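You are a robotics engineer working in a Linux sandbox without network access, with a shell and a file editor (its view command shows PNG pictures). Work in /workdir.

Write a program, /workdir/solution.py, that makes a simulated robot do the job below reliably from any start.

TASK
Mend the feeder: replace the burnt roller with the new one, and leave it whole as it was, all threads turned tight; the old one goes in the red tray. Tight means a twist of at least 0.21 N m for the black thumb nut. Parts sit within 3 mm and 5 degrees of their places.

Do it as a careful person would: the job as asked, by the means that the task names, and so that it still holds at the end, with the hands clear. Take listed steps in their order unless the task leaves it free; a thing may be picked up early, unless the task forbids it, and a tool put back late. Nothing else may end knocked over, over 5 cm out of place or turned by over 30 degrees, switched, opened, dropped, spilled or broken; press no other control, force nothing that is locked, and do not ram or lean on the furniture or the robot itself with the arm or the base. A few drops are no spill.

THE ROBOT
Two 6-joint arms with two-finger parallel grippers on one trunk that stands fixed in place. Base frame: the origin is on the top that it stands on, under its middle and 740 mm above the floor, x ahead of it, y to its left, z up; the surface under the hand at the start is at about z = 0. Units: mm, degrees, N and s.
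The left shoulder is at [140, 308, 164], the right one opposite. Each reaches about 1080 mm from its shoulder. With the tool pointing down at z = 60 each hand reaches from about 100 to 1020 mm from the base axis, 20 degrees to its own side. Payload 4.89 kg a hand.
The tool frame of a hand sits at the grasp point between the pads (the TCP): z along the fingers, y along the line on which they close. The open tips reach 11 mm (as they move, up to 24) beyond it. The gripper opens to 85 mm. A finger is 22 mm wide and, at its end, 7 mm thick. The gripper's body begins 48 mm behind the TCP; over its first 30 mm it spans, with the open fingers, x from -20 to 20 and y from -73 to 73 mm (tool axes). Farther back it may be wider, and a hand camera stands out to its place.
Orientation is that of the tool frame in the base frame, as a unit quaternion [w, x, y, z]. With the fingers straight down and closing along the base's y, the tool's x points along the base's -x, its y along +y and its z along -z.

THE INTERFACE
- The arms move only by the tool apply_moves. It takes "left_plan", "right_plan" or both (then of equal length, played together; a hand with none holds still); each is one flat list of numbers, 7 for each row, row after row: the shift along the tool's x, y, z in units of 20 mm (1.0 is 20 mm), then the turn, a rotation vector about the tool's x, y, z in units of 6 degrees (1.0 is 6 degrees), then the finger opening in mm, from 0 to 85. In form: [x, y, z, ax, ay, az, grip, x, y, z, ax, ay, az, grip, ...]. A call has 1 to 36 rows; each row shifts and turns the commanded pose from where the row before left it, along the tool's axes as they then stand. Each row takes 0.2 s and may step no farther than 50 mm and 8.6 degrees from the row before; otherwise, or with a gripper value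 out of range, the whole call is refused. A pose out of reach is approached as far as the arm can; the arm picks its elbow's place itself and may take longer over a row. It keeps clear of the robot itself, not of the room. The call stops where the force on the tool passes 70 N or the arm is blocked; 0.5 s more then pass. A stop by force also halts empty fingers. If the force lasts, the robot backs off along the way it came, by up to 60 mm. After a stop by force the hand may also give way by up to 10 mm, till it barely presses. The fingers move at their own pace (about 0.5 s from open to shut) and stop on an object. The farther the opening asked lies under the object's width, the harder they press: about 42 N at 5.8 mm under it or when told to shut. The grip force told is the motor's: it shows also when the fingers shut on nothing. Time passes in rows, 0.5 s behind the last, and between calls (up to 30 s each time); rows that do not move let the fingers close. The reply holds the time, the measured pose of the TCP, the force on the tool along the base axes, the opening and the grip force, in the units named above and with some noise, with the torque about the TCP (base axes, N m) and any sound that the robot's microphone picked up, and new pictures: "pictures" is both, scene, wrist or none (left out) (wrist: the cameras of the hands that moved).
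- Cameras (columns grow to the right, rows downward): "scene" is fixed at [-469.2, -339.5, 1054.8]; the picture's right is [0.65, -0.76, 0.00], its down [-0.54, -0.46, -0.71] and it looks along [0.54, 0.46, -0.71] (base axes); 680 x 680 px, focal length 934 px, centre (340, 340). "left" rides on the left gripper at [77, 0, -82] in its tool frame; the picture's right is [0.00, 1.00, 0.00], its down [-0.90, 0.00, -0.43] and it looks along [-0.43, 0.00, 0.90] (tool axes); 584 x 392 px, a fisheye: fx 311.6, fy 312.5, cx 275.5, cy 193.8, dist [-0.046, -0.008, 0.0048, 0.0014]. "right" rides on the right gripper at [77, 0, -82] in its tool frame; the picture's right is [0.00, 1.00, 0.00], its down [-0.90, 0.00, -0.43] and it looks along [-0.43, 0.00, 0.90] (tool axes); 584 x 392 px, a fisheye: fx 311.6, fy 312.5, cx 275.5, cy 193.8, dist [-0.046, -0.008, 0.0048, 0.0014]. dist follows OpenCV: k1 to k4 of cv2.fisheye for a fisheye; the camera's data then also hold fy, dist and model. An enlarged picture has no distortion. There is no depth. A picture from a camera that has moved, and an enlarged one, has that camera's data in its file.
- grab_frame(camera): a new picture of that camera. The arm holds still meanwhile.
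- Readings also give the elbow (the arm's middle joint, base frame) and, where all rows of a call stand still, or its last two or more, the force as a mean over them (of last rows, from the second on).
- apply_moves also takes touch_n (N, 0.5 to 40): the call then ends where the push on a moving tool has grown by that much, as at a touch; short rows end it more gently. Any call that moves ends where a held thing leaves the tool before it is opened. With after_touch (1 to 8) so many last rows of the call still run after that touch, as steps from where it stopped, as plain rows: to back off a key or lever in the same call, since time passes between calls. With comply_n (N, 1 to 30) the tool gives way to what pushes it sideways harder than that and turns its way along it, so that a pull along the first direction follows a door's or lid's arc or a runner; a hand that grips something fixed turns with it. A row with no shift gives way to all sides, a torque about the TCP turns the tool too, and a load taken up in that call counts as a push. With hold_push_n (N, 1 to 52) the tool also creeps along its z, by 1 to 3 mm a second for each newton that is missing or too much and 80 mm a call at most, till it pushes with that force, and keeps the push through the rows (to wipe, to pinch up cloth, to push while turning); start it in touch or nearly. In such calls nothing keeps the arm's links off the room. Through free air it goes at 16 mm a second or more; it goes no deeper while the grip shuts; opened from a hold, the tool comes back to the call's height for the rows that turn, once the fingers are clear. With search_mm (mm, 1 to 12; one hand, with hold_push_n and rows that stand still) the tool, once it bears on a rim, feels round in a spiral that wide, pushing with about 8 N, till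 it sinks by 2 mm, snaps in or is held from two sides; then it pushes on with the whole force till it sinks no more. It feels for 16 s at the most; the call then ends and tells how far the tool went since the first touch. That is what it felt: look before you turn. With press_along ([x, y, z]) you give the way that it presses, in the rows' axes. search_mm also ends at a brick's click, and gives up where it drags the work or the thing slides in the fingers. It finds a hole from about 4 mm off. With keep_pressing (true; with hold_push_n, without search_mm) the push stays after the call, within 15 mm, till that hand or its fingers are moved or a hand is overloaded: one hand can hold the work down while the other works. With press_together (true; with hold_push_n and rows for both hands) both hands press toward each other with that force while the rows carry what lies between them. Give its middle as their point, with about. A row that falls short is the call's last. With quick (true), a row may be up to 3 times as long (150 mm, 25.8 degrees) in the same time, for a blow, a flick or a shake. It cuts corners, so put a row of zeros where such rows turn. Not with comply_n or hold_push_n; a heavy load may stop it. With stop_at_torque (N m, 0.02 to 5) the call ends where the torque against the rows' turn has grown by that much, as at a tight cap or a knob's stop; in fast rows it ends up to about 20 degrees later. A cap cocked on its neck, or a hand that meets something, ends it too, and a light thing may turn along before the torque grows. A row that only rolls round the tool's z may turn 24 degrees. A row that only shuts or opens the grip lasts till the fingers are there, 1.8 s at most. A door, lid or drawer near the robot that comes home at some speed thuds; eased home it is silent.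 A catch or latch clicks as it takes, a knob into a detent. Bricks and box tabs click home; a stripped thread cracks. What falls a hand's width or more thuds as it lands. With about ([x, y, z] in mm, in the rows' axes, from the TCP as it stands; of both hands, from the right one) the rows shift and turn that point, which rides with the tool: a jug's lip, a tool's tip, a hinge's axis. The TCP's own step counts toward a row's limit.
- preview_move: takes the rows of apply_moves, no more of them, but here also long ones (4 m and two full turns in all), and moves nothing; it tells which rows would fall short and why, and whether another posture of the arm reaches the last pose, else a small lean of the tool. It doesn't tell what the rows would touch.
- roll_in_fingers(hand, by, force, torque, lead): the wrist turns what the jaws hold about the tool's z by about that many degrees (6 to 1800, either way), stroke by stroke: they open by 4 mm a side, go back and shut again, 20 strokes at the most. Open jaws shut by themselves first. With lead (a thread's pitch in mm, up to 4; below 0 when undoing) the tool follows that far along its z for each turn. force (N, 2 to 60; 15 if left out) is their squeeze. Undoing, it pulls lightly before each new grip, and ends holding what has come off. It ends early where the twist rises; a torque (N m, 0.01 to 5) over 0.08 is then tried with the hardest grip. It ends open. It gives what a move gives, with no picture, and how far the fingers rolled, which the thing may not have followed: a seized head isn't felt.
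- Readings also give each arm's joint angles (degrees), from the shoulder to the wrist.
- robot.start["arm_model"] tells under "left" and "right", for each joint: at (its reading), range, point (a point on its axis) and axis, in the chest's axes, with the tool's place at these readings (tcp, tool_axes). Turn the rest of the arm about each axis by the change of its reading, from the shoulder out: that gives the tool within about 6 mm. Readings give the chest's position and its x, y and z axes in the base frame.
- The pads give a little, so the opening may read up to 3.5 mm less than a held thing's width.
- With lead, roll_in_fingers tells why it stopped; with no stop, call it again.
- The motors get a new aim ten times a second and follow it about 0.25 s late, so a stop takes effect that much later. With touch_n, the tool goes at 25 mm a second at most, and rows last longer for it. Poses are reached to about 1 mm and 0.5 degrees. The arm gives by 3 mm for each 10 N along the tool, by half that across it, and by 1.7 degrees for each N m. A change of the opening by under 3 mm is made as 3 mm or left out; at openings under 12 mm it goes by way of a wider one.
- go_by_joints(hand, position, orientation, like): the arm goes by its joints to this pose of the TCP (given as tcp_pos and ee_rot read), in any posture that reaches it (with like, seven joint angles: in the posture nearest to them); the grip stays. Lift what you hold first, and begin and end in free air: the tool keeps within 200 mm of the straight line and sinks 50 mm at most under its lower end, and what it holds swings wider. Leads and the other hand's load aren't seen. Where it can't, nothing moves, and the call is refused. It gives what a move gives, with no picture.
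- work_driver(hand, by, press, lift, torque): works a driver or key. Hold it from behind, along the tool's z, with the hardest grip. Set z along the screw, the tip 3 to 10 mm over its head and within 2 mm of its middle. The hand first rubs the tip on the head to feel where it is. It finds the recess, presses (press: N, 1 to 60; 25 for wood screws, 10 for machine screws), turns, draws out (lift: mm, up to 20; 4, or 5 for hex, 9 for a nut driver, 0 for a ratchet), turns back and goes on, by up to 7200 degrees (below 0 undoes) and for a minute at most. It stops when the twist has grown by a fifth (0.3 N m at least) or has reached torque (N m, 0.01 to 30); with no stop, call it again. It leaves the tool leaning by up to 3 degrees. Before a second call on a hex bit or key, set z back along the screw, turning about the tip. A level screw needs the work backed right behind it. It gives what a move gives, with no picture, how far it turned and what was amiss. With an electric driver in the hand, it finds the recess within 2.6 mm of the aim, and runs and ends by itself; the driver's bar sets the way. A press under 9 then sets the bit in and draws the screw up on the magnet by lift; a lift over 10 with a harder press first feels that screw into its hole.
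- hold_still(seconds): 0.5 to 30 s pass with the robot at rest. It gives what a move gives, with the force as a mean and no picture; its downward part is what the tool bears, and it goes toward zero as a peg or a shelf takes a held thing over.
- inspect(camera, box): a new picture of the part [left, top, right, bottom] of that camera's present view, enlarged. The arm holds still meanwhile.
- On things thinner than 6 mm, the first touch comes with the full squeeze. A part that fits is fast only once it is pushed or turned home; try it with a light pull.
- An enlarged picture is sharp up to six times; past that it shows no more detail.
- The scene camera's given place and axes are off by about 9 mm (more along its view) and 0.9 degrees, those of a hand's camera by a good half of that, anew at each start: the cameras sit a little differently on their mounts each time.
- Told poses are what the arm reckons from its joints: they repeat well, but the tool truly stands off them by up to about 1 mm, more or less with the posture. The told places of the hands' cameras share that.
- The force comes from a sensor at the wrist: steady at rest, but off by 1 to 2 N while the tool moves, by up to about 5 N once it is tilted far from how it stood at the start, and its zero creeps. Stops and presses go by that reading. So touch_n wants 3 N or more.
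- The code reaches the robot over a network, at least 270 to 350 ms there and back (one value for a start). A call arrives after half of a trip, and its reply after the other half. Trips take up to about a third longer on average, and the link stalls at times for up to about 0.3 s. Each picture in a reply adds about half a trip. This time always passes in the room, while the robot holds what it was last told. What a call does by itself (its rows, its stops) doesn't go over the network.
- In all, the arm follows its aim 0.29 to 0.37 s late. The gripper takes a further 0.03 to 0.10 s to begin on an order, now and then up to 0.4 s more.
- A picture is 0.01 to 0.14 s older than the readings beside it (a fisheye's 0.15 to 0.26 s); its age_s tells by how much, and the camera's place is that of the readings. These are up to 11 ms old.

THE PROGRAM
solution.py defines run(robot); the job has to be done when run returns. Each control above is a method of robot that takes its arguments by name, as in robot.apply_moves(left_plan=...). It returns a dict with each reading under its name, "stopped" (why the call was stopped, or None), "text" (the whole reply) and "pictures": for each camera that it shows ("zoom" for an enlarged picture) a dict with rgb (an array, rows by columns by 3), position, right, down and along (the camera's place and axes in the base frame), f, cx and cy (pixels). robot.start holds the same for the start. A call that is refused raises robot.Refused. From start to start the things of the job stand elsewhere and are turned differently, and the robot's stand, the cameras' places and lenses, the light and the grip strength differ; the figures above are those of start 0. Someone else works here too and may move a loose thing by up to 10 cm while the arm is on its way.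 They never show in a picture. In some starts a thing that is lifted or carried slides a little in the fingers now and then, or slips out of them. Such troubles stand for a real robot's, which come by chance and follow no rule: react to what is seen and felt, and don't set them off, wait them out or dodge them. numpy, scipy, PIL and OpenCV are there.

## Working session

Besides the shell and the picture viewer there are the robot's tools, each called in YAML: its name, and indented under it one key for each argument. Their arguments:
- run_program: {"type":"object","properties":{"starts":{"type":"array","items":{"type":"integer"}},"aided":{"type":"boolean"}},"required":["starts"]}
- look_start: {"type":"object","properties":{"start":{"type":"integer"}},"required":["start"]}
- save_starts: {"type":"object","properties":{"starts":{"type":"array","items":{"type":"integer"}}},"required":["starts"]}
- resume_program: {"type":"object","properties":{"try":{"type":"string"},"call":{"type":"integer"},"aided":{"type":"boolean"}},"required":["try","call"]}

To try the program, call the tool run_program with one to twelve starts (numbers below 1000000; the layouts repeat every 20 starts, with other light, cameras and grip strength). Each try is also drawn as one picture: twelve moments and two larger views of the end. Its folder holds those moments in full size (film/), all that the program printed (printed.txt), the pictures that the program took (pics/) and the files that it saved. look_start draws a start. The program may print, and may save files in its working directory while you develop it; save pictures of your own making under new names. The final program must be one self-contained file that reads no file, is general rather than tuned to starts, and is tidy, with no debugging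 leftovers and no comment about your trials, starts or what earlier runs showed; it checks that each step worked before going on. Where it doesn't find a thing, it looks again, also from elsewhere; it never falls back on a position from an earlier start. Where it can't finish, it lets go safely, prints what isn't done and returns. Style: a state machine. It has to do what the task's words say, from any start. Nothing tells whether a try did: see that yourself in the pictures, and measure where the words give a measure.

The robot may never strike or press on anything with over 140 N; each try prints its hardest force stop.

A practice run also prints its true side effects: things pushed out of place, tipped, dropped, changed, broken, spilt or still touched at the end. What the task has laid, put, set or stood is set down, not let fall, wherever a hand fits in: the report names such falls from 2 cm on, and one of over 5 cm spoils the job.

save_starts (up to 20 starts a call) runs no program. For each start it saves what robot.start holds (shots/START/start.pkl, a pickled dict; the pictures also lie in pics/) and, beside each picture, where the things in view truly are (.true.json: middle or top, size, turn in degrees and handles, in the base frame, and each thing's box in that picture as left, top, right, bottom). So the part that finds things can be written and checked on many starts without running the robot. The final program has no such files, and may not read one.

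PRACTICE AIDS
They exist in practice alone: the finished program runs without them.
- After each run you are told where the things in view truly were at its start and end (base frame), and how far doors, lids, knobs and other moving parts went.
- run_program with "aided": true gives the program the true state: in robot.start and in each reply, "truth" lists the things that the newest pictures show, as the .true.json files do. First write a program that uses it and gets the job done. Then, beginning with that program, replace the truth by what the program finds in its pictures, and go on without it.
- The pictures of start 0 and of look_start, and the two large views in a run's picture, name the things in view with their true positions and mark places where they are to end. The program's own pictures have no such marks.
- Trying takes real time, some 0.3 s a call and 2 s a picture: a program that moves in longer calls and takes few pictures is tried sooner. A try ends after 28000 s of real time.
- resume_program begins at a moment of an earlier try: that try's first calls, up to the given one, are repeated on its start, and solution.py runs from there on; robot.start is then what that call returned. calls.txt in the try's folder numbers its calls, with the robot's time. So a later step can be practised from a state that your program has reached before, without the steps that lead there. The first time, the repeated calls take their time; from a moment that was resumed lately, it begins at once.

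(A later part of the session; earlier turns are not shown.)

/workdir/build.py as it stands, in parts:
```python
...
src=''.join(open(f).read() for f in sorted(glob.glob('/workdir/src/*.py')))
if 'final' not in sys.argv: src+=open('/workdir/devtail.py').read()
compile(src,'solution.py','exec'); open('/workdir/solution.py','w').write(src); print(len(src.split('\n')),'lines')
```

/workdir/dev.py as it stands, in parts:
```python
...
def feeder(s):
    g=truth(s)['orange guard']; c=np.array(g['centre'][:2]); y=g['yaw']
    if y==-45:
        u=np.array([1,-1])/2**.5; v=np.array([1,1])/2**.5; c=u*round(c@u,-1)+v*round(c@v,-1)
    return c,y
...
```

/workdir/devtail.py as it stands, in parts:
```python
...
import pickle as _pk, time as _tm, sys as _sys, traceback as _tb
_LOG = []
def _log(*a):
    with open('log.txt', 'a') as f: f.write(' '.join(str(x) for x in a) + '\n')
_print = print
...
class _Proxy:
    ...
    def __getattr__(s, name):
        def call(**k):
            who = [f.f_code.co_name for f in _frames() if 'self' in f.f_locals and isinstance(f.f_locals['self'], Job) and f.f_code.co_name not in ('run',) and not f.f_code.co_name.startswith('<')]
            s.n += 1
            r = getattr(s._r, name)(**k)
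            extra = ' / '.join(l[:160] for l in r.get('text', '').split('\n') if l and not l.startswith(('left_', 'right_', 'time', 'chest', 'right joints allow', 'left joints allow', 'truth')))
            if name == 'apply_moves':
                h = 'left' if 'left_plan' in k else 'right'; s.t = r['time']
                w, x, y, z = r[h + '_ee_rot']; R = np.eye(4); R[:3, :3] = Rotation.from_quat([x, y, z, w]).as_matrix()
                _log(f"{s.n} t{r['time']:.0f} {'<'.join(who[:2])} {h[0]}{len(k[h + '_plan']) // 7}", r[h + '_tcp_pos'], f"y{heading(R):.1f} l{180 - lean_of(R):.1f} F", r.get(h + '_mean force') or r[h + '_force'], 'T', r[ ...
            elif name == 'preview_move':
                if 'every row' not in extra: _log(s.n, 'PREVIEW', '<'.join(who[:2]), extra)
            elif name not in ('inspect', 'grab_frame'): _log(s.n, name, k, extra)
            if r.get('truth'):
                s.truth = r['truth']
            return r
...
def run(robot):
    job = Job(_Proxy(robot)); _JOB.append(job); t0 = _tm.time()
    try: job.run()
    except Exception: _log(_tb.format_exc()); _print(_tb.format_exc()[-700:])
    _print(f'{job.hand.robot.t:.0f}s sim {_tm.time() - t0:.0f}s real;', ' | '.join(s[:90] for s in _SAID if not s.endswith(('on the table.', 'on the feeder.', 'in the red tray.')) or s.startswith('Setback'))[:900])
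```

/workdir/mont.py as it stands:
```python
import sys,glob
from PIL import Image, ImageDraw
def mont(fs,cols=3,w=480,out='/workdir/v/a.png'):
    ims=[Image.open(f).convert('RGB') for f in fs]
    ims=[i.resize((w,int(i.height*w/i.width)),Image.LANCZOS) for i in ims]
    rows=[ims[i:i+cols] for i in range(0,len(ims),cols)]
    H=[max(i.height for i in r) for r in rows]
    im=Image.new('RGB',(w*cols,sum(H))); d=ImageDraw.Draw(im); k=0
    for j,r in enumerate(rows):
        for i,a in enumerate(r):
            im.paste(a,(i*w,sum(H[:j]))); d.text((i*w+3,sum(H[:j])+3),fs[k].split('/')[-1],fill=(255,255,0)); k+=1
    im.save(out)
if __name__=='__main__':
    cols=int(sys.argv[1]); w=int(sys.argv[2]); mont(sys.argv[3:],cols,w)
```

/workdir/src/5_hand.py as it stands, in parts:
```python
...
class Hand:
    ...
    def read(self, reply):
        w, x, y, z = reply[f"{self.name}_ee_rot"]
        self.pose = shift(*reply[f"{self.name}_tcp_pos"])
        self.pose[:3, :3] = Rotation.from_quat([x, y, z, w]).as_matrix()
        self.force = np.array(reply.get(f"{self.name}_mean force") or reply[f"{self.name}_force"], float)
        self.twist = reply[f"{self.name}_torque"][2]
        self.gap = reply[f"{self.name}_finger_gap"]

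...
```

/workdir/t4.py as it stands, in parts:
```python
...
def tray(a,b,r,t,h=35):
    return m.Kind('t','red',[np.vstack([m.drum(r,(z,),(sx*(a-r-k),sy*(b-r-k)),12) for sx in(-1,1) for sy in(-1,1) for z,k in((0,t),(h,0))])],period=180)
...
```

```bash
cd /workdir; grep -n ">>>" runs/012_start18/log.txt | head -24 | cut -c1-200; n=$(grep -n "The collar is on the table" runs/012_start18/log.txt | head -1 | cut -d: -f1); sed -n "$n,+48p" runs/012_start18/log.txt | cut -c1-250
```

```text
43:>>> The thumb nut is on the table.
70:>>> The thumb nut is on the table.
85:>>> The guard is on the table.
100:>>> The cap is on the table.
115:>>> The cap is on the table.
130:>>> The bridge bar is on the table.
146:>>> The collar is on the table.
170:>>> The burnt roller needs another grip to go into the tray.
200:>>> The burnt roller needs another grip to go into the tray.
230:>>> The burnt roller needs another grip to go into the tray.
260:>>> The burnt roller needs another grip to go into the tray.
290:>>> The burnt roller needs another grip to go into the tray.
320:>>> The burnt roller needs another grip to go into the tray.
350:>>> The burnt roller needs another grip to go into the tray.
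380:>>> The burnt roller needs another grip to go into the tray.
410:>>> The burnt roller needs another grip to go into the tray.
440:>>> The burnt roller needs another grip to go into the tray.
470:>>> The burnt roller needs another grip to go into the tray.
500:>>> The burnt roller needs another grip to go into the tray.
530:>>> The burnt roller needs another grip to go into the tray.
560:>>> The burnt roller needs another grip to go into the tray.
590:>>> The burnt roller needs another grip to go into the tray.
620:>>> The burnt roller needs another grip to go into the tray.
650:>>> The burnt roller needs another grip to go into the tray.
>>> The collar is on the table.
178 t439 reach_for<pick r1 [139.2, 119.9, 115.5] y-45.0 l0.3 F [-0.3, -0.49, -0.36] T [0.06, -0.03, -0.03] g 58.9 0.0  
180 t443 reach_for<pick r13 [171.7, -142.9, 156.5] y-45.0 l0.3 F [-0.6, -0.1, -0.7] T [0.0, -0.08, -0.02] g 58.9 0.1  
   FIT f022_confirm_roller sup 0.99 step [-0.17, -0.31, 0.0, 0.0, 0.0, 0.0] at [171.8, -142.8, 18.0] -44.9 [([140.0, -111.0, 42.0], -45.0, 0), ([172.0, -143.0, 42.0], -45.0, 0)]
182 t445 go_down_on<pick r2 [171.9, -142.7, 141.3] y-45.0 l0.2 F [-0.7, -0.1, -0.4] T [0.01, -0.09, -0.01] g 58.9 0.0  
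183 t449 go_down_on<pick r15 [171.7, -143.4, 66.4] y-45.0 l0.2 F [-0.3, 0.0, -0.2] T [-0.01, -0.04, -0.02] g 58.9 0.0 {'touch_n': 8} 
   FIT f023_pick_roller sup 0.73 step [-1.2, -0.22, 0.0, 0.0, 0.0, 0.0] at [170.8, -142.2, 18.0] -44.9 [([140.0, -111.0, 42.0], -45.0, 0), ([172.0, -143.0, 42.0], -45.0, 0)]
185 t452 close_on<pick r1 [171.6, -143.5, 66.6] y-45.0 l0.2 F [-0.45, -0.24, 0.19] T [0.04, -0.08, -0.01] g 42.9 40.5  
186 t458 take_up<pick r29 [171.5, -143.0, 179.4] y-45.0 l0.2 F [-0.8, -0.6, -1.6] T [0.07, -0.11, -0.02] g 42.9 40.9 {'touch_n': 40} 
187 PREVIEW scrap right hand would fall short: row 15, 16, 17 (row 15: the arm would meet the robot's body; short by 14.0 mm and 0.0 degrees; no clear posture reaches the last po
188 PREVIEW scrap right hand would fall short: row 16, 17, 18 (row 16: the arm would meet the robot's body; short by 15.0 mm and 0.0 degrees; no clear posture reaches the last po
189 PREVIEW scrap right hand would fall short: row 8, 9, 19 (row 8: the arm would meet the robot's body; short by 10.0 mm and 5.0 degrees; no clear posture reaches the last pose 
190 PREVIEW scrap right hand would fall short: row 13, 14, 15 (row 13: the arm would meet the robot's body; short by 21.0 mm and 0.0 degrees; no clear posture reaches the last po
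191 PREVIEW scrap right hand would fall short: row 16, 17, 18 (row 16: the arm would meet the robot's body; short by 21.0 mm and 0.0 degrees; no clear posture reaches the last po
192 PREVIEW scrap right hand would fall short: row 8, 9, 19 (row 8: the arm would meet the robot's body; short by 10.0 mm and 4.0 degrees; no clear posture reaches the last pose 
193 PREVIEW scrap right hand would fall short: row 19 (row 19: the arm would meet the robot's body; short by 17.0 mm and 0.0 degrees; no clear posture reaches the last pose from 
194 PREVIEW scrap right hand would fall short: row 19 (row 19: the arm would meet the robot's body; short by 17.0 mm and 0.0 degrees; no clear posture reaches the last pose from 
195 PREVIEW scrap right hand would fall short: row 8, 9, 19 (row 8: the arm would meet the robot's body; short by 9.0 mm and 6.0 degrees; no clear posture reaches the last pose f
196 PREVIEW scrap right hand would fall short: row 21 (row 21: the arm would meet the robot's body; short by 17.0 mm and 0.0 degrees; no clear posture reaches the last pose from 
197 PREVIEW scrap right hand would fall short: row 21 (row 21: the arm would meet the robot's body; short by 16.0 mm and 0.0 degrees; no clear posture reaches the last pose from 
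198 PREVIEW scrap right hand would fall short: row 12, 13, 14, 15, 16, 17, 18, 19, 20, 21 (row 12: the arm would meet the robot's body; short by 3.0 mm and 6.0 degrees; no clear 
199 PREVIEW scrap right hand would fall short: row 19, 20 (row 19: the arm would meet the robot's body; short by 10.0 mm and 0.0 degrees; no clear posture reaches the last pose f
200 PREVIEW scrap right hand would fall short: row 19, 20 (row 19: the arm would meet the robot's body; short by 9.0 mm and 0.0 degrees; no clear posture reaches the last pose fr
201 PREVIEW scrap right hand would fall short: row 12, 13, 14, 15, 16, 17, 18, 19, 20 (row 12: the arm would meet the robot's body; short by 3.0 mm and 6.0 degrees; no clear post
>>> The burnt roller needs another grip to go into the tray.
203 t471 park r14 [460.0, -200.9, 139.1] y-74.9 l0.2 F [-0.2, 0.1, -1.2] T [-0.04, -0.02, -0.01] g 42.9 40.9  
205 t477 set_down<park r20 [460.1, -200.8, 55.0] y-74.9 l0.2 F [0.0, -0.4, -1.8] T [0.06, 0.0, -0.01] g 42.9 40.5 {'touch_n': 6} 
206 t479 set_down<park r11 [460.0, -200.9, 48.3] y-74.9 l0.2 F [-0.9, -0.5, 0.4] T [0.05, -0.07, -0.01] g 42.9 40.2 {'touch_n': 4} stopped in row 9 (right hand): the force on the tool changed by as much as was asked; the commanded pose now lies on th
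207 t481 set_down<park r1 [460.0, -200.9, 48.3] y-74.9 l0.2 F [-0.5, -0.24, 0.06] T [0.03, -0.06, -0.01] g 59.2 0.1  
208 t483 set_down<park r7 [459.8, -200.9, 139.1] y-74.9 l0.2 F [-0.5, -0.5, -0.8] T [0.05, -0.06, -0.02] g 59.2 0.1  
   FIT f024_confirm_roller sup 1.00 step [-0.41, 0.7, 0.0, 0.0, 0.0, 0.0] at [460.6, -199.4, 0.0] -74.9 [([460.0, -200.0, 24.0], -75.0, 0)]
210 t485 reach_for<pick r1 [459.9, -200.8, 139.1] y-74.9 l0.2 F [-0.5, -0.45, -0.77] T [0.04, -0.05, -0.02] g 59.2 0.1  
212 t487 reach_for<pick r3 [460.0, -199.8, 138.0] y-74.9 l0.2 F [-0.3, -0.7, -0.7] T [0.09, -0.04, -0.02] g 59.2 0.1  
   FIT f025_confirm_roller sup 1.00 step [0.37, -0.24, 0.0, 0.0, 0.0, 0.0] at [460.4, -199.8, 0.0] -74.9 [([460.0, -200.0, 24.0], -75.0, 0)]
214 t489 go_down_on<pick r1 [460.3, -199.7, 123.7] y-74.9 l0.2 F [-0.6, -0.2, -0.8] T [0.02, -0.09, -0.02] g 59.2 0.0  
215 t493 go_down_on<pick r15 [460.4, -199.8, 48.9] y-74.9 l0.2 F [-0.8, 0.0, 0.1] T [-0.01, -0.1, -0.01] g 59.2 0.0 {'touch_n': 8} 
   FIT f026_pick_roller sup 0.60 step [-1.43, -0.47, 0.0, 0.0, 0.0, 0.0] at [459.6, -198.6, 0.0] -74.9 [([460.0, -200.0, 24.0], -75.0, 0)]
217 t496 close_on<pick r1 [460.4, -199.8, 49.2] y-74.9 l0.3 F [-0.87, -0.48, 2.3] T [0.05, 0.0, -0.01] g 42.9 41.2  
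218 t498 take_up<pick r6 [460.1, -200.0, 108.7] y-74.9 l0.2 F [-0.4, -0.5, -2.2] T [0.07, -0.05, -0.03] g 42.9 40.4  
219 PREVIEW scrap right hand would fall short: row 13, 14, 15 (row 13: the arm would meet the robot's body; short by 13.0 mm and 0.0 degrees; no clear posture reaches the last po
220 PREVIEW scrap right hand would fall short: row 14, 15, 16 (row 14: the arm would meet the robot's body; short by 13.0 mm and 0.0 degrees; no clear posture reaches the last po
221 PREVIEW scrap right hand would fall short: row 15, 16, 17 (row 15: the arm would meet the robot's body; short by 13.0 mm and 0.0 degrees; no clear posture reaches the last po
222 PREVIEW scrap right hand would fall short: row 13, 14, 15 (row 13: the arm would meet the robot's body; short by 19.0 mm and 0.0 degrees; no clear posture reaches the last po
223 PREVIEW scrap right hand would fall short: row 14, 15, 16 (row 14: the arm would meet the robot's body; short by 19.0 mm and 0.0 degrees; no clear posture reaches the last po
224 PREVIEW scrap right hand would fall short: row 15, 16, 17 (row 15: the arm would meet the robot's body; short by 19.0 mm and 0.0 degrees; no clear posture reaches the last po
225 PREVIEW scrap right hand would fall short: row 15 (row 15: the arm would meet the robot's body; short by 17.0 mm and 0.0 degrees; no clear posture reaches the last pose from 
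226 PREVIEW scrap right hand would fall short: row 16 (row 16: the arm would meet the robot's body; short by 16.0 mm and 0.0 degrees; no clear posture reaches the last pose from 
227 PREVIEW scrap right hand would fall short: row 17 (row 17: the arm would meet the robot's body; short by 17.0 mm and 0.0 degrees; no clear posture reaches the last pose from 
228 PREVIEW scrap right hand would fall short: row 19 (row 19: the arm would meet the robot's body; short by 17.0 mm and 0.0 degrees; no clear posture reaches the last pose from 
```

```bash
cd /workdir && python3 - <<'EOF'
s=open('devtail.py').read()
s=s.replace("            s.n += 1\n","            s.n += 1\n            if s.n > 1000 or _tm.time() - _T0 > 3300: raise SystemError('WATCHDOG')\n").replace("_LOG = []\n","_LOG = []; _T0 = _tm.time()\n")
s=s.replace("""    _print(f'{job.hand.robot.t:.0f}s sim {_tm.time() - t0:.0f}s real;', ' | '.join(s[:90] for s in _SAID if not s.endswith(('on the table.', 'on the feeder.', 'in the red tray.')) or s.startswith('Setback'))[:900])""",
"""    _print(f'{_tm.time() - t0:.0f}s real, cpu {_tm.process_time():.0f};', ' | '.join(dict.fromkeys(s[:80] for s in _SAID if not s.endswith(('on the table.', 'on the feeder.', 'in the red tray.')) or not s.startswith('The')))[:600])""")
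s=s.replace("""_log(s.n, 'PREVIEW', '<'.join(who[:2]), extra)""","""_log(s.n, 'PREVIEW', '<'.join(who[:2]), extra[:130])""")
s=s.replace("""            if name == 'apply_moves':""","""            extra = extra.replace('the force on the tool changed by as much as was asked', 'touch').split('; the commanded pose now lies')[0]
            if name == 'apply_moves':""")
open('devtail.py','w').write(s)
EOF
n=$(grep -n "The burnt roller is in the red tray" runs/012_start13/log.txt | head -1 | cut -d: -f1); sed -n "$n,+150p" runs/012_start13/log.txt | grep -v "go_down_on\|reach_for<\|take_up\|close_on" | sed 's/the force on the tool changed by as much as was asked.*/touch/; s/ (left hand)//; s/stopped in//' | cut -c1-215 | head -95
```

```text
>>> The burnt roller is in the red tray.
   FIT f026_confirm_roller sup 0.99 step [1.96, -0.35, 0.0, 0.0, 0.0, 0.0] at [141.0, 56.9, 0.0] 33.1 [([270.0, 72.0, 42.0], -90.0, 0), ([141.0, 56.0, 24.0], 6.0, 0)]
   FIT f027_pick_roller sup 0.83 step [-0.25, -0.03, 0.0, 0.0, 0.0, 0.0] at [140.8, 56.7, 0.0] 33.1 [([141.0, 56.0, 24.0], 6.0, 0)]
199 t472 mount l12 [269.7, 28.2, 178.3] y90.1 l0.2 F [-0.2, 0.1, -0.6] T [-0.02, -0.04, 0.0] g 42.8 34.4  
   FIT f028_has_slid_roller sup 0.99 step [0.25, -0.6, 0.13, -0.01, -0.13, -0.03] at [270.4, 28.5, 130.3] 90.0 [([270.0, 72.0, 42.0], -90.0, 0), ([270.0, 28.0, 154.0], 63.0, 0)]
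201 t475 thread_on<mount l6 [269.8, 28.2, 149.3] y90.0 l0.2 F [-0.8, 0.4, -0.9] T [-0.06, -0.12, -0.01] g 42.8 35.5 {'touch_n': 8} 
202 t483 thread_on<mount l36 [269.9, 27.9, 77.5] y90.0 l0.2 F [0.3, 0.3, -1.0] T [-0.04, 0.04, 0.0] g 42.8 34.6 {'touch_n': 5} 
203 t486 thread_on<mount l8 [270.0, 28.0, 66.4] y90.0 l0.2 F [-0.1, 0.3, 0.8] T [-0.07, -0.01, 0.0] g 42.8 34.7 {'touch_n': 5}  row 8: touch
204 t487 leave<mount l1 [270.0, 28.0, 66.3] y90.0 l0.2 F [-0.23, 0.27, 0.71] T [-0.04, -0.05, 0.0] g 59.2 0.1  
205 t489 leave<mount l6 [269.7, 28.3, 156.6] y90.0 l0.2 F [0.1, -0.2, -0.8] T [0.02, 0.02, -0.02] g 59.2 0.0  
>>> The new roller is on the feeder.
   FIT f029_confirm_collar sup 0.92 step [0.08, 0.16, 0.0, 0.0, 0.0, -0.0] at [140.3, 160.2, 0.0] 90.3 [([140.0, 160.0, 6.0], -90.0, 0)]
   FIT f030_pick_collar sup 0.98 step [-0.0, -0.09, 0.0, 0.0, 0.0, -0.0] at [140.4, 160.2, 0.0] 90.3 [([140.0, 160.0, 6.0], -90.0, 0)]
217 t508 mount l11 [269.9, 28.6, 156.0] y90.0 l0.1 F [-0.4, 0.6, -0.2] T [-0.09, -0.06, -0.02] g 24.0 34.5  
   FIT f031_has_slid_collar sup 0.96 step [0.17, -0.78, 0.46, 0.05, 0.04, 0.0] at [270.7, 28.4, 129.9] 90.0 [([270.0, 72.0, 72.0], -90.0, 0), ([270.0, 28.0, 135.0], -90.0, 0)]
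219 t511 thread_on<mount l6 [270.2, 28.5, 127.5] y90.0 l0.1 F [-0.6, -0.2, -0.6] T [0.01, -0.09, 0.0] g 24.0 34.4 {'touch_n': 8} 
220 t516 thread_on<mount l20 [270.2, 28.3, 92.4] y90.0 l0.0 F [0.0, 0.3, 1.0] T [-0.04, 0.0, -0.01] g 24.0 35.6 {'touch_n': 5}  row 20: touch
221 t517 leave<mount l1 [270.2, 28.3, 92.3] y90.0 l0.1 F [-0.02, 0.27, 0.61] T [-0.09, 0.0, 0.0] g 40.0 0.2  
222 t519 leave<mount l6 [270.0, 28.5, 182.7] y90.0 l0.1 F [-0.5, 0.5, -0.5] T [-0.07, -0.07, -0.01] g 40.0 0.2  
>>> The collar is on the feeder.
   FIT f032_confirm_bar sup 0.95 step [0.23, 0.33, 0.0, 0.0, 0.0, 0.01] at [80.2, -119.6, 0.0] 0.5 [([80.0, -120.0, 5.0], -180.0, 0)]
   FIT f033_pick_bar sup 0.85 step [0.26, -0.2, 0.0, 0.0, 0.0, -0.13] at [80.5, -119.8, 0.0] 0.4 [([80.0, -120.0, 5.0], -180.0, 0)]
234 t541 mount l18 [270.5, 50.3, 156.0] y90.2 l0.2 F [0.2, 0.3, -1.6] T [-0.04, 0.01, 0.0] g 34.0 34.6  
   FIT f034_has_slid_bar sup 0.98 step [0.59, -0.79, 0.83, -0.03, 0.11, 0.17] at [271.3, 51.4, 131.0] 90.3 [([271.0, 50.0, 135.0], -90.0, 0)]
236 t544 thread_on<mount l5 [269.8, 50.1, 135.3] y90.2 l0.2 F [-0.6, 0.1, -1.0] T [-0.02, -0.1, -0.01] g 34.0 34.6 {'touch_n': 8} 
237 t549 thread_on<mount l18 [269.6, 49.9, 104.1] y90.2 l0.2 F [-0.1, 0.3, -1.1] T [-0.05, -0.02, -0.01] g 34.0 34.3 {'touch_n': 7}  row 18: touch
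238 t550 leave<mount l1 [269.6, 49.9, 104.3] y90.2 l0.2 F [-0.28, 0.34, 0.34] T [-0.06, -0.07, -0.01] g 50.4 0.0  
239 t552 leave<mount l6 [270.1, 50.5, 193.9] y90.2 l0.2 F [-0.4, 0.0, 0.1] T [0.0, -0.07, 0.0] g 50.4 0.0  
>>> The bridge bar is on the feeder.
   FIT f035_confirm_cap sup 0.99 step [-0.16, 0.13, 0.0, 0.0, 0.0, 0.0] at [400.7, 159.6, 0.0] 120.3 [([400.0, 159.0, 7.0], -60.0, 0)]
   FIT f036_pick_cap sup 0.83 step [0.42, 0.2, 0.0, 0.0, 0.0, 0.0] at [400.4, 159.8, 0.0] 120.3 [([400.0, 159.0, 7.0], -60.0, 0)]
251 t571 mount l11 [269.3, 27.6, 156.4] y90.3 l0.1 F [0.3, 0.0, 0.4] T [0.0, 0.02, -0.02] g 22.0 35.3  
   FIT f037_has_slid_cap sup 0.47 step [-0.09, -0.51, -0.99, 0.04, -0.25, 0.0] at [269.8, 27.7, 128.9] 90.3 [([269.0, 28.0, 137.0], -90.0, 0)]
253 t574 thread_on<mount l6 [269.5, 27.3, 128.2] y90.3 l0.1 F [-0.6, 0.2, 0.4] T [-0.04, -0.09, -0.01] g 22.0 35.1 {'touch_n': 8} 
254 t577 thread_on<mount l9 [269.5, 27.6, 116.1] y90.3 l0.1 F [0.4, -0.1, 1.2] T [-0.03, 0.02, 0.0] g 22.0 34.9 {'touch_n': 5}  row 9: touch
255 t581 press l22 [269.9, 26.9, 111.8] y90.3 l0.2 F [0.1, -0.1, 1.2] T [-0.06, -0.09, 0.01] g 22.0 34.8 {'touch_n': 33} heard: snap /  row 18: touch
256 t583 leave<press l1 [269.5, 28.0, 112.0] y90.3 l0.2 F [0.11, -0.16, 0.31] T [0.03, 0.01, -0.01] g 38.0 0.0  
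257 t585 leave<press l6 [269.5, 27.9, 201.5] y90.3 l0.2 F [0.1, 0.6, -0.1] T [-0.08, -0.01, -0.03] g 38.0 0.1  
>>> The cap is on the feeder.
   FIT f038_confirm_cap sup 0.91 step [-0.24, -0.05, 0.0, 0.0, 0.0, -0.0] at [399.8, -40.2, 0.0] 90.3 [([400.0, -41.0, 7.0], -90.0, 0)]
   FIT f039_pick_cap sup 0.80 step [-0.04, -0.28, 0.0, 0.0, 0.0, -0.0] at [400.1, -40.3, 0.0] 90.3 [([400.0, -41.0, 7.0], -90.0, 0)]
269 t603 mount l10 [270.2, 73.2, 156.9] y90.3 l0.2 F [-0.3, 0.4, 0.3] T [-0.06, -0.06, -0.01] g 22.0 34.7  
   FIT f040_has_slid_cap sup 0.50 step [0.59, -0.7, 1.78, 0.06, 0.62, -0.0] at [270.8, 74.2, 132.0] 90.3 [([271.0, 73.0, 137.0], -90.0, 0), ([270.0, 27.0, 95.0], -90.0, 0)]
271 t606 thread_on<mount l6 [270.3, 73.1, 127.6] y90.3 l0.0 F [-0.4, 0.2, 1.1] T [-0.03, -0.07, -0.01] g 22.0 34.6 {'touch_n': 8} 
272 t608 thread_on<mount l9 [270.2, 73.1, 115.9] y90.3 l0.2 F [-0.2, -0.1, 0.6] T [0.0, -0.04, -0.02] g 22.0 34.9 {'touch_n': 5}  row 8: touch
273 t613 press l22 [269.7, 72.4, 111.9] y90.3 l0.0 F [0.9, 0.1, 1.6] T [-0.11, 0.0, -0.01] g 22.0 34.6 {'touch_n': 33} heard: snap /  row 18: touch
274 t614 leave<press l1 [269.6, 72.3, 111.8] y90.3 l0.0 F [0.46, 0.25, 0.82] T [-0.01, 0.07, -0.01] g 38.0 0.0  
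275 t616 leave<press l6 [269.5, 73.3, 201.9] y90.3 l0.1 F [-0.7, 0.1, 0.1] T [0.0, -0.11, -0.02] g 38.0 0.0  
>>> The cap is on the feeder.
   FIT f041_confirm_guard sup 0.91 step [-0.12, -0.05, 0.0, 0.0, 0.0, 0.01] at [280.0, 260.6, 0.0] -179.5 [([280.0, 260.0, 12.0], -180.0, 0)]
   FIT f042_pick_guard sup 0.84 step [0.42, 0.15, 0.0, 0.0, 0.0, 0.02] at [279.5, 260.5, 0.0] -179.5 [([280.0, 260.0, 12.0], -180.0, 0)]
287 t638 mount l17 [269.6, 50.8, 160.9] y-90.2 l0.3 F [0.2, 0.3, 0.0] T [-0.04, 0.02, 0.0] g 43.6 34.5  
   FIT f043_has_slid_guard sup 0.98 step [0.3, 0.33, 0.71, -0.15, 0.58, 0.02] at [270.0, 49.4, 131.3] -90.1 [([270.0, 50.0, 143.0], -90.0, 0)]
289 t641 thread_on<mount l5 [269.7, 50.9, 139.3] y-90.2 l0.1 F [-0.4, 0.3, 0.0] T [-0.04, -0.06, -0.02] g 43.6 35.0 {'touch_n': 8} 
290 t644 thread_on<mount l13 [269.9, 50.9, 118.2] y-90.2 l0.1 F [-0.2, 0.1, 0.8] T [-0.13, -0.05, 0.0] g 43.6 34.6 {'touch_n': 7}  row 13: touch
291 t646 leave<mount l1 [269.9, 50.8, 118.2] y-90.3 l0.1 F [-0.31, 0.67, 0.29] T [-0.09, -0.04, 0.0] g 59.6 0.1  
292 t648 leave<mount l6 [269.7, 51.1, 208.6] y-90.3 l0.1 F [-0.1, 0.2, -0.4] T [-0.02, -0.02, -0.02] g 59.6 0.1  
>>> The guard is on the feeder.
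   FIT f044_confirm_nut sup 0.74 step [0.24, -0.32, 0.0, 0.0, 0.0, -0.45] at [138.8, -39.6, 0.0] -150.3 [([139.0, -40.0, 9.0], -128.0, 0)]
   FIT f045_pick_nut sup 0.69 step [-0.44, 0.28, 0.0, 0.0, 0.0, -0.44] at [139.3, -39.7, 0.0] -150.8 [([139.0, -40.0, 9.0], -128.0, 0)]
304 t669 go_above_nut<mount l14 [270.1, -41.6, 157.1] y-72.9 l0.1 F [-0.6, -0.2, 0.9] T [0.02, -0.09, -0.02] g 29.2 34.3  
306 t671 mount l3 [269.9, -41.6, 157.1] y-72.9 l0.1 F [-0.4, -0.4, 1.0] T [0.03, -0.06, -0.02] g 29.2 35.2  
   FIT f046_has_slid_nut sup 1.00 step [0.5, 0.21, 0.87, -0.05, -1.02, -0.59] at [270.4, -42.4, 131.1] -73.5 [([270.0, -42.0, 140.0], -51.0, 1)]
308 t673 thread_on<mount l5 [269.9, -41.1, 135.7] y-72.9 l0.1 F [-0.3, -0.2, 0.6] T [0.02, -0.06, -0.02] g 29.2 34.6 {'touch_n': 8} 
309 t676 thread_on<mount l11 [269.5, -41.1, 124.7] y-72.9 l0.2 F [-0.6, 0.8, 0.8] T [-0.1, -0.09, 0.01] g 28.8 34.7 {'touch_n': 5}  row 8: touch
310 t682 tighten l27 [269.1, -41.6, 123.6] y-27.9 l0.6 F [-1.4, -2.8, -1.3] T [0.26, -0.11, 0.02] g 28.8 34.8 {'stop_at_torque': 0.12} 
311 t688 grip_anew<tighten l21 [269.5, -41.4, 124.9] y-72.8 l0.1 F [-1.32, -0.11, 0.45] T [-0.13, -0.01, -0.01] g 29.2 35.0  
312 t695 tighten l27 [269.4, -41.7, 123.5] y-28.0 l0.4 F [-2.9, -1.9, 0.4] T [-0.14, 0.11, 0.02] g 29.2 34.7 {'stop_at_torque': 0.12} 
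313 t700 grip_anew<tighten l21 [269.9, -41.5, 124.6] y-72.9 l0.3 F [-0.53, -0.22, 0.7] T [-0.06, 0.02, -0.02] g 28.8 34.7  
314 t707 tighten l27 [269.3, -41.7, 123.7] y-28.1 l0.4 F [-1.9, -1.4, 0.9] T [-0.15, 0.19, 0.03] g 28.8 34.7 {'stop_at_torque': 0.12} 
315 t713 grip_anew<tighten l21 [269.6, -41.7, 124.6] y-72.9 l0.1 F [-0.73, -0.46, 0.34] T [-0.06, 0.07, -0.01] g 29.2 34.7  
316 t720 tighten l27 [269.7, -41.7, 123.5] y-28.4 l0.2 F [-1.9, -2.6, 0.0] T [-0.07, 0.1, -0.03] g 29.2 35.2 {'stop_at_torque': 0.12} 
317 t726 grip_anew<tighten l21 [269.7, -41.2, 126.0] y-73.2 l0.2 F [-1.15, -0.12, 0.73] T [-0.02, -0.07, -0.02] g 28.8 34.9  
318 t732 tighten l27 [269.2, -41.8, 124.7] y-28.4 l0.3 F [-2.8, -1.9, 1.4] T [0.08, -0.15, 0.02] g 28.8 34.9 {'stop_at_torque': 0.12} 
319 t738 grip_anew<tighten l21 [269.9, -41.5, 126.1] y-73.2 l0.3 F [-1.23, -0.63, 0.94] T [-0.04, 0.03, -0.03] g 29.2 34.9  
320 t745 tighten l27 [269.3, -41.7, 124.8] y-29.0 l0.2 F [-2.1, -2.6, 1.2] T [0.11, -0.08, 0.02] g 29.2 34.1 {'stop_at_torque': 0.12} 
321 t751 grip_anew<tighten l21 [269.9, -41.6, 126.0] y-73.5 l0.2 F [-1.32, -0.47, 0.53] T [0.02, -0.03, 0.0] g 28.8 34.8  
322 t757 tighten l27 [269.3, -41.9, 125.1] y7.3 l0.3 F [0.1, -1.2, 0.7] T [0.18, -0.09, -0.17] g 28.8 34.9 {'stop_at_torque': 0.12}  row 25: the torque grew by the amount asked; the commanded pose is now the measure
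323 t759 turn_tight<tighten l4 [269.3, -41.8, 125.0] y-3.7 l0.4 F [-0.7, 1.5, 2.3] T [0.07, -0.06, 0.28] g 28.8 34.4  
324 t760 turn_tight<tighten l1 [269.3, -41.8, 125.0] y-5.8 l0.4 F [-0.8, 1.6, 2.1] T [0.13, -0.14, 0.28] g 28.8 34.6  
325 t762 turn_tight<tighten l1 [269.3, -41.8, 125.0] y-8.7 l0.3 F [-1.1, 2.3, 4.6] T [-0.29, 0.11, 0.28] g 28.8 34.5  
326 t763 turn_tight<tighten l1 [269.3, -41.8, 124.9] y-10.6 l0.4 F [-1.4, 0.2, 4.1] T [-0.19, -0.04, 0.41] g 28.8 34.7  
327 t765 leave<tighten l1 [269.3, -41.9, 124.8] y-10.7 l0.3 F [-0.45, 0.12, 0.96] T [-0.01, -0.11, -0.01] g 38.0 0.1  
328 t768 leave<tighten l6 [269.2, -41.9, 214.1] y-11.3 l0.3 F [-0.5, 0.8, -0.2] T [-0.12, -0.09, -0.02] g 38.0 0.0  
>>> The thumb nut is on the feeder.
   FIT f047_confirm_nut sup 0.85 step [-0.24, -0.36, 0.0, 0.0, 0.0, -0.08] at [420.2, 60.0, 0.0] 31.3 [([420.0, 60.0, 9.0], -82.0, 0)]
   FIT f048_pick_nut sup 0.27 step [-0.12, 0.11, 0.0, 0.0, 0.0, -0.21] at [420.1, 60.1, 0.0] 31.1 [([420.0, 60.0, 9.0], -82.0, 0)]
>>> Setback in PICK: the thumb nut is no longer between the fingers.
337 t787 recover l32 [420.6, 59.6, 184.0] y31.5 l0.5 F [0.0, -0.5, -0.1] T [0.07, -0.02, -0.02] g 44.8 0.0 {'touch_n': 30} 
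   FIT f049_confirm_nut sup 0.85 step [-0.1, -0.04, 0.0, 0.0, 0.0, 0.1] at [420.2, 59.9, 0.0] 31.4 [([420.0, 60.0, 9.0], -82.0, 0)]
   FIT f050_pick_nut sup 0.35 step [0.25, -0.05, 0.0, 0.0, 0.0, -0.34] at [420.4, 60.0, 0.0] 31.0 [([420.0, 60.0, 9.0], -82.0, 0)]
>>> Setback in PICK: the thumb nut is no longer between the fingers.
345 t805 recover l32 [420.1, 59.8, 182.7] y31.5 l0.5 F [-0.6, 0.2, -0.5] T [-0.03, -0.08, -0.02] g 44.8 0.1 {'touch_n': 30} 
   FIT f051_confirm_nut sup 0.86 step [0.16, -0.07, 0.0, 0.0, 0.0, 0.03] at [420.3, 60.0, 0.0] 31.4 [([420.0, 60.0, 9.0], -82.0, 0)]
   FIT f052_pick_nut sup 0.26 step [-0.11, 0.01, 0.0, 0.0, 0.0, -0.16] at [420.2, 59.9, 0.0] 31.2 [([420.0, 60.0, 9.0], -82.0, 0)]
```

```bash
cd /workdir && sed -n '310,312p' runs/012_start13/calls.txt | cut -c1-600; for s in 5 0; do grep "tighten\|thread_on<mount" runs/012_start$s/log.txt | tail -22 | sed 's/the force on the tool changed by as much as was asked.*/touch/; s/ (.* hand)//; s/stopped in//; s/{.stop_at_torque.: 0.12}//' | cut -c1-170; done; grep "unscrew" runs/012_start13/log.txt | head -18 | cut -c1-130
```

```text
310 682.2 s apply_moves
311 687.9 s apply_moves
312 694.7 s apply_moves
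344 t719 thread_on<mount r9 [270.5, -226.4, 115.9] y-89.7 l0.1 F [0.1, 0.2, 1.8] T [0.0, -0.08, 0.02] g 21.9 45.9 {'touch_n': 5}  row 9: touch
361 t752 thread_on<mount r5 [269.2, -249.3, 139.3] y-89.5 l0.1 F [-0.2, 0.2, 0.1] T [0.0, -0.06, 0.04] g 43.5 45.2 {'touch_n': 8} 
362 t756 thread_on<mount r13 [269.8, -248.8, 118.6] y-89.7 l0.5 F [-0.7, -0.1, 1.8] T [0.17, -0.13, 0.05] g 43.5 45.4 {'touch_n': 7}  row 13: touch
380 t786 thread_on<mount r5 [268.6, -341.1, 135.3] y-38.5 l0.2 F [-0.2, -0.1, 0.8] T [0.04, -0.06, 0.03] g 29.1 46.1 {'touch_n': 8} 
381 t788 thread_on<mount r11 [268.9, -340.8, 125.1] y-38.5 l0.2 F [-1.5, -0.7, 1.6] T [0.09, -0.23, 0.01] g 29.1 45.8 {'touch_n': 5}  row 7: touch
382 t795 tighten r27 [269.3, -342.1, 123.7] y6.3 l0.4 F [3.4, -6.9, -3.1] T [0.01, -0.03, 0.04] g 28.8 45.6  
383 t801 grip_anew<tighten r21 [268.7, -340.7, 125.0] y-38.7 l0.1 F [-0.81, 0.22, 0.99] T [0.01, -0.17, 0.02] g 29.1 46.0  
384 t808 tighten r27 [268.4, -342.0, 124.0] y6.1 l0.4 F [-1.1, -6.9, 1.1] T [0.03, 0.01, 0.04] g 29.1 45.7  
385 t814 grip_anew<tighten r21 [268.4, -340.3, 125.1] y-38.9 l0.2 F [-0.28, 0.39, 1.28] T [0.09, -0.18, 0.01] g 29.1 45.9  
386 t821 tighten r27 [269.2, -342.1, 123.9] y6.2 l0.3 F [3.2, -5.4, 0.7] T [-0.08, -0.13, 0.05] g 28.5 45.6  
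387 t827 grip_anew<tighten r21 [268.8, -340.5, 124.8] y-38.7 l0.3 F [0.44, -0.01, 0.55] T [0.11, -0.08, 0.01] g 29.1 45.9  
388 t836 tighten r27 [268.4, -342.2, 124.1] y6.0 l0.4 F [-1.0, -7.8, 1.0] T [0.28, -0.11, 0.02] g 29.1 45.6  
389 t842 grip_anew<tighten r21 [268.4, -340.4, 124.9] y-38.9 l0.0 F [0.33, 0.63, 1.04] T [0.04, -0.11, 0.03] g 28.5 45.8  
390 t849 tighten r27 [268.3, -342.1, 124.0] y6.3 l0.4 F [-0.3, -4.8, 0.3] T [-0.11, 0.05, 0.04] g 28.5 46.3  
391 t855 grip_anew<tighten r21 [268.7, -340.3, 125.2] y-39.2 l0.2 F [-0.47, -0.08, 1.15] T [-0.05, 0.05, 0.04] g 29.1 45.2  
392 t862 tighten r27 [268.6, -342.2, 124.3] y5.7 l0.3 F [-1.5, -5.1, 0.6] T [-0.04, 0.04, 0.05] g 29.1 45.7  
393 t868 grip_anew<tighten r21 [268.5, -340.6, 125.1] y-39.0 l0.2 F [-0.31, 0.25, 0.97] T [0.02, -0.09, 0.04] g 28.5 45.7  
394 t875 tighten r27 [268.5, -343.1, 124.2] y31.0 l0.3 F [0.3, -0.1, 1.2] T [-0.04, -0.26, -0.11] g 28.5 45.7   row 27: the torque grew by the amount asked; the commanded
395 t877 turn_tight<tighten r4 [268.4, -342.8, 124.2] y21.3 l0.3 F [0.1, -0.9, 1.3] T [0.26, 0.07, 0.05] g 28.5 46.6  
396 t879 turn_tight<tighten r4 [268.3, -342.5, 124.2] y9.5 l0.4 F [-2.2, 4.0, 1.5] T [0.09, -0.1, 0.56] g 28.5 45.7  
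397 t881 leave<tighten r1 [268.3, -342.4, 124.1] y9.2 l0.4 F [-0.58, 0.36, 1.27] T [-0.06, -0.11, 0.01] g 38.4 0.1  
398 t883 leave<tighten r6 [269.0, -342.5, 213.8] y8.7 l0.3 F [-0.5, -0.1, -0.1] T [0.02, -0.11, 0.01] g 38.4 0.1  
335 t705 thread_on<mount l8 [270.0, 274.0, 115.6] y-90.2 l0.1 F [0.6, -0.1, 1.4] T [-0.02, 0.04, -0.01] g 21.9 42.3 {'touch_n': 5}  row 8: touch
352 t739 thread_on<mount l5 [270.6, 250.8, 138.9] y-90.0 l0.3 F [-0.4, 0.2, -0.5] T [-0.01, -0.07, -0.01] g 43.5 42.2 {'touch_n': 8} 
353 t743 thread_on<mount l13 [270.7, 250.9, 118.8] y-89.8 l0.3 F [0.3, -1.1, 1.6] T [0.25, 0.1, 0.03] g 43.5 41.7 {'touch_n': 7}  row 13: touch
371 t773 thread_on<mount l5 [269.3, 159.0, 135.8] y-50.7 l0.3 F [-0.3, 0.2, 0.0] T [-0.01, -0.07, -0.02] g 29.2 41.9 {'touch_n': 8} 
372 t776 thread_on<mount l11 [269.0, 158.7, 125.4] y-50.7 l0.3 F [0.7, -0.1, 1.1] T [0.05, 0.13, 0.01] g 29.2 41.0 {'touch_n': 5}  row 7: touch
373 t782 tighten l27 [268.9, 157.9, 124.1] y-5.6 l0.3 F [-0.7, -3.3, -2.1] T [0.16, -0.06, 0.0] g 28.9 41.2  
374 t788 grip_anew<tighten l21 [269.5, 158.7, 125.5] y-50.4 l0.1 F [-0.2, -0.58, 0.65] T [-0.07, 0.04, 0.0] g 29.2 41.8  
375 t794 tighten l27 [269.1, 157.9, 124.5] y-5.7 l0.3 F [-0.8, -3.4, 0.6] T [0.12, -0.01, 0.0] g 29.2 41.2  
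376 t800 grip_anew<tighten l21 [269.6, 158.8, 124.9] y-50.6 l0.1 F [-0.34, -0.41, 0.94] T [-0.08, -0.01, -0.02] g 28.9 41.9  
377 t807 tighten l27 [269.3, 158.0, 124.1] y-5.7 l0.3 F [1.2, -5.1, 0.5] T [-0.05, 0.01, 0.03] g 28.9 41.6  
378 t813 grip_anew<tighten l21 [269.7, 158.4, 125.5] y-50.6 l0.3 F [-0.52, -0.97, 0.29] T [-0.05, 0.05, -0.02] g 29.2 41.5  
379 t820 tighten l27 [269.3, 158.1, 124.5] y-6.0 l0.3 F [-1.4, -3.7, 0.0] T [0.26, -0.06, -0.01] g 29.2 41.8  
380 t826 grip_anew<tighten l21 [269.6, 158.3, 125.2] y-50.9 l0.3 F [-0.7, -0.91, 0.59] T [-0.02, 0.02, 0.01] g 28.9 41.9  
381 t832 tighten l27 [269.6, 158.1, 124.1] y-5.8 l0.3 F [1.2, -5.4, 0.6] T [0.01, 0.06, 0.0] g 28.9 41.9  
382 t838 grip_anew<tighten l21 [269.4, 158.8, 125.1] y-50.9 l0.3 F [-0.65, -1.06, 0.63] T [0.02, 0.1, -0.03] g 29.2 41.7  
383 t845 tighten l27 [269.0, 158.2, 124.0] y-6.1 l0.2 F [-1.9, -3.6, 0.3] T [0.18, -0.13, 0.0] g 29.2 41.7  
384 t851 grip_anew<tighten l21 [269.4, 158.5, 125.0] y-50.9 l0.3 F [-0.21, -0.61, 1.15] T [-0.08, 0.09, -0.03] g 28.9 41.9  
385 t859 tighten l27 [269.6, 157.9, 124.1] y24.6 l0.3 F [2.1, -1.2, 0.2] T [0.09, 0.12, -0.13] g 28.4 42.0   row 26: the torque grew by the amount asked; the commanded po
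386 t861 turn_tight<tighten l4 [269.6, 157.9, 124.1] y14.4 l0.3 F [0.3, -0.2, 0.9] T [0.03, 0.1, 0.23] g 28.4 42.3  
387 t862 turn_tight<tighten l2 [269.6, 157.9, 124.1] y9.4 l0.3 F [0.8, -0.2, 0.5] T [0.04, 0.04, 0.34] g 28.4 41.4  
388 t864 leave<tighten l1 [269.6, 157.9, 124.0] y8.6 l0.3 F [0.43, -0.07, 0.66] T [-0.02, 0.06, -0.01] g 38.3 0.0  
389 t866 leave<tighten l6 [269.9, 157.8, 214.2] y8.6 l0.3 F [0.6, -0.1, 0.4] T [0.02, 0.09, -0.02] g 38.3 0.1  
28 t46 go_above_nut<unscrew l6 [270.1, 142.7, 207.0] y-7.8 l0.1 F [-0.1, 0.0, -0.2] T [0.0, -0.02, 0.0] g 85.2 0.1  
30 t48 go_down_on<unscrew l4 [270.1, 142.5, 192.6] y23.1 l0.1 F [0.1, -0.8, -0.2] T [0.13, 0.01, 0.0] g 38.0 0.1  
31 t52 go_down_on<unscrew l15 [270.5, 142.2, 117.9] y23.0 l0.1 F [0.0, 0.4, 0.5] T [-0.05, -0.01, 0.01] g 38.0 0.0 {'touch_n': 8} 
32 t54 close_on<unscrew l1 [270.5, 142.2, 118.1] y23.0 l0.1 F [-0.33, 0.31, 0.92] T [0.0, 0.0, 0.01] g 29.2 35.5  
33 t58 unscrew l17 [270.3, 141.4, 119.0] y-52.3 l0.2 F [2.9, -4.32, -8.85] T [-0.07, -0.11, -0.03] g 29.2 34.5  
34 t64 grip_anew<unscrew l21 [270.0, 141.9, 118.9] y-7.9 l0.0 F [-0.17, -0.28, 0.31] T [-0.02, -0.01, -0.02] g 29.2 34.7  
35 t68 unscrew l18 [269.9, 142.1, 119.9] y-53.0 l0.0 F [1.52, -0.77, -9.04] T [0.01, 0.03, 0.01] g 29.2 34.9  
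36 t74 grip_anew<unscrew l21 [269.8, 142.1, 120.1] y-8.0 l0.2 F [0.24, -0.41, 0.13] T [-0.07, 0.06, -0.02] g 29.2 34.6  
37 t79 unscrew l18 [269.9, 141.8, 121.2] y-52.8 l0.1 F [0.99, -0.21, -6.82] T [-0.09, 0.03, 0.0] g 29.2 35.3  
38 t85 grip_anew<unscrew l21 [270.1, 141.8, 121.6] y-7.7 l0.3 F [-0.45, -0.34, 0.25] T [0.02, -0.06, -0.03] g 29.2 34.4  
39 t89 unscrew l18 [269.8, 142.0, 122.9] y-53.0 l0.3 F [0.88, -0.57, -8.43] T [-0.02, 0.0, 0.01] g 29.2 34.5  
40 t95 grip_anew<unscrew l21 [269.9, 141.9, 123.3] y-8.0 l0.3 F [-0.32, -0.44, 0.19] T [-0.01, -0.04, 0.0] g 29.2 34.7  
41 t100 unscrew l18 [269.9, 142.0, 124.3] y-52.8 l0.0 F [0.99, -0.92, -9.28] T [-0.04, -0.05, 0.01] g 29.2 34.4  
42 t105 grip_anew<unscrew l21 [270.2, 142.0, 124.6] y-8.0 l0.3 F [-0.45, 0.71, -0.01] T [-0.05, -0.1, -0.01] g 29.2 34.5  
43 t110 unscrew l18 [270.3, 141.8, 125.7] y-52.9 l0.1 F [0.78, -0.69, -9.55] T [-0.01, -0.06, 0.01] g 29.2 34.5  
44 t116 grip_anew<unscrew l21 [270.2, 142.0, 126.1] y-7.9 l0.2 F [-0.24, -0.34, 0.21] T [-0.03, 0.0, -0.03] g 29.2 34.6  
45 t120 unscrew l18 [269.9, 141.9, 130.2] y-53.0 l0.2 F [-0.08, -0.4, -0.79] T [0.08, -0.01, -0.01] g 29.2 34.7  
46 t123 take_up<unscrew l8 [270.2, 142.0, 158.6] y-53.0 l0.2 F [-0.4, -0.6, -0.4] T [0.08, -0.04, -0.01] g 29.2 35.3 {'touch_n': 4
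```

```bash
cd /workdir && python3 mont.py 4 400 runs/012_start13/f045_pick_nut.jpg runs/012_start13/f048_pick_nut.jpg runs/012_start13/f037_has_slid_cap.jpg runs/012_start13/f040_has_slid_cap.jpg; grep -n "has_slid" runs/012_start5/log.txt runs/012_start0/log.txt | cut -c1-200
```

```text
runs/012_start5/log.txt:206:   FIT f032_has_slid_roller sup 0.96 step [-0.99, -0.38, 0.23, 0.03, -0.15, 0.02] at [269.7, -270.4, 129.9] -89.5 [([270.0, -227.0, 42.0], -90.0, 0), ([270.0, -271.0, 154.0
runs/012_start5/log.txt:230:   FIT f035_has_slid_collar sup 1.00 step [0.06, -0.42, 0.1, 0.03, -0.75, 0.0] at [270.0, -271.8, 130.2] -89.6 [([270.0, -227.0, 72.0], -90.0, 0), ([270.0, -273.0, 136.0], 
runs/012_start5/log.txt:245:   FIT f038_has_slid_bar sup 0.90 step [0.34, -0.27, 0.53, 0.15, 0.34, 0.14] at [269.9, -249.5, 130.7] -89.7 [([270.0, -250.0, 135.0], -90.0, 0)]
runs/012_start5/log.txt:260:   FIT f041_has_slid_cap sup 1.00 step [-1.35, -0.8, -1.54, 0.02, -1.37, -0.0] at [269.3, -270.7, 127.5] -89.6 [([269.0, -272.0, 136.0], -90.0, 1)]
runs/012_start5/log.txt:277:   FIT f045_has_slid_cap sup 0.98 step [-0.46, -0.51, -1.66, 0.03, -1.33, 0.0] at [269.2, -271.5, 127.7] -89.3 [([269.0, -273.0, 136.0], -90.0, 0)]
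runs/012_start5/log.txt:293:   FIT f048_has_slid_cap sup 1.00 step [-0.97, -1.49, -1.86, 0.11, -1.02, -0.01] at [269.2, -225.6, 127.8] -89.7 [([269.0, -228.0, 137.0], -90.0, 0), ([270.0, -272.0, 95.0]
runs/012_start5/log.txt:309:   FIT f051_has_slid_guard sup 0.95 step [0.03, -0.47, -0.15, -0.01, -0.01, 0.07] at [268.3, -249.5, 129.9] -89.4 [([268.0, -250.0, 142.0], -90.0, 0)]
runs/012_start5/log.txt:325:   FIT f054_has_slid_nut sup 0.92 step [-0.4, 0.02, 0.23, -0.04, -0.82, -0.37] at [268.5, -341.2, 130.3] -38.9 [([269.0, -342.0, 139.0], -61.0, 2)]
runs/012_start0/log.txt:213:   FIT f031_has_slid_roller sup 0.98 step [0.07, -0.16, 1.39, 0.1, 0.26, -0.03] at [270.4, 228.1, 131.2] 90.0 [([270.0, 272.0, 42.0], -90.0, 0), ([270.0, 228.0, 154.0], 154
runs/012_start0/log.txt:229:   FIT f034_has_slid_collar sup 1.00 step [0.4, -0.09, 0.43, 0.01, 0.03, -0.0] at [270.9, 228.1, 130.7] 90.4 [([271.0, 228.0, 136.0], -90.0, 0)]
runs/012_start0/log.txt:250:   FIT f037_has_slid_bar sup 0.91 step [0.4, -1.04, 1.31, 0.16, 0.57, 0.02] at [268.7, 249.5, 132.0] -90.3 [([270.0, 250.0, 136.0], -90.0, 0)]
runs/012_start0/log.txt:265:   FIT f040_has_slid_cap sup 1.00 step [-0.67, -0.93, -1.11, 0.05, -0.75, -0.0] at [269.2, 228.9, 129.5] -89.4 [([270.0, 228.0, 138.0], -90.0, 0)]
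runs/012_start0/log.txt:281:   FIT f043_has_slid_cap sup 1.00 step [-1.12, -0.73, -1.26, 0.05, -1.26, -0.0] at [269.9, 274.4, 128.5] -90.1 [([271.0, 273.0, 137.0], -90.0, 0), ([270.0, 227.0, 95.0], -9
runs/012_start0/log.txt:303:   FIT f046_has_slid_guard sup 0.95 step [-0.66, -0.99, 0.28, -0.02, -0.28, -0.36] at [269.5, 250.1, 130.6] -90.2 [([270.0, 251.0, 142.0], -90.0, 1)]
runs/012_start0/log.txt:319:   FIT f049_has_slid_nut sup 0.96 step [-0.26, -0.9, 0.7, 0.11, -0.81, -0.53] at [269.8, 157.8, 131.0] -51.2 [([271.0, 158.0, 139.0], -73.0, 0)]
```

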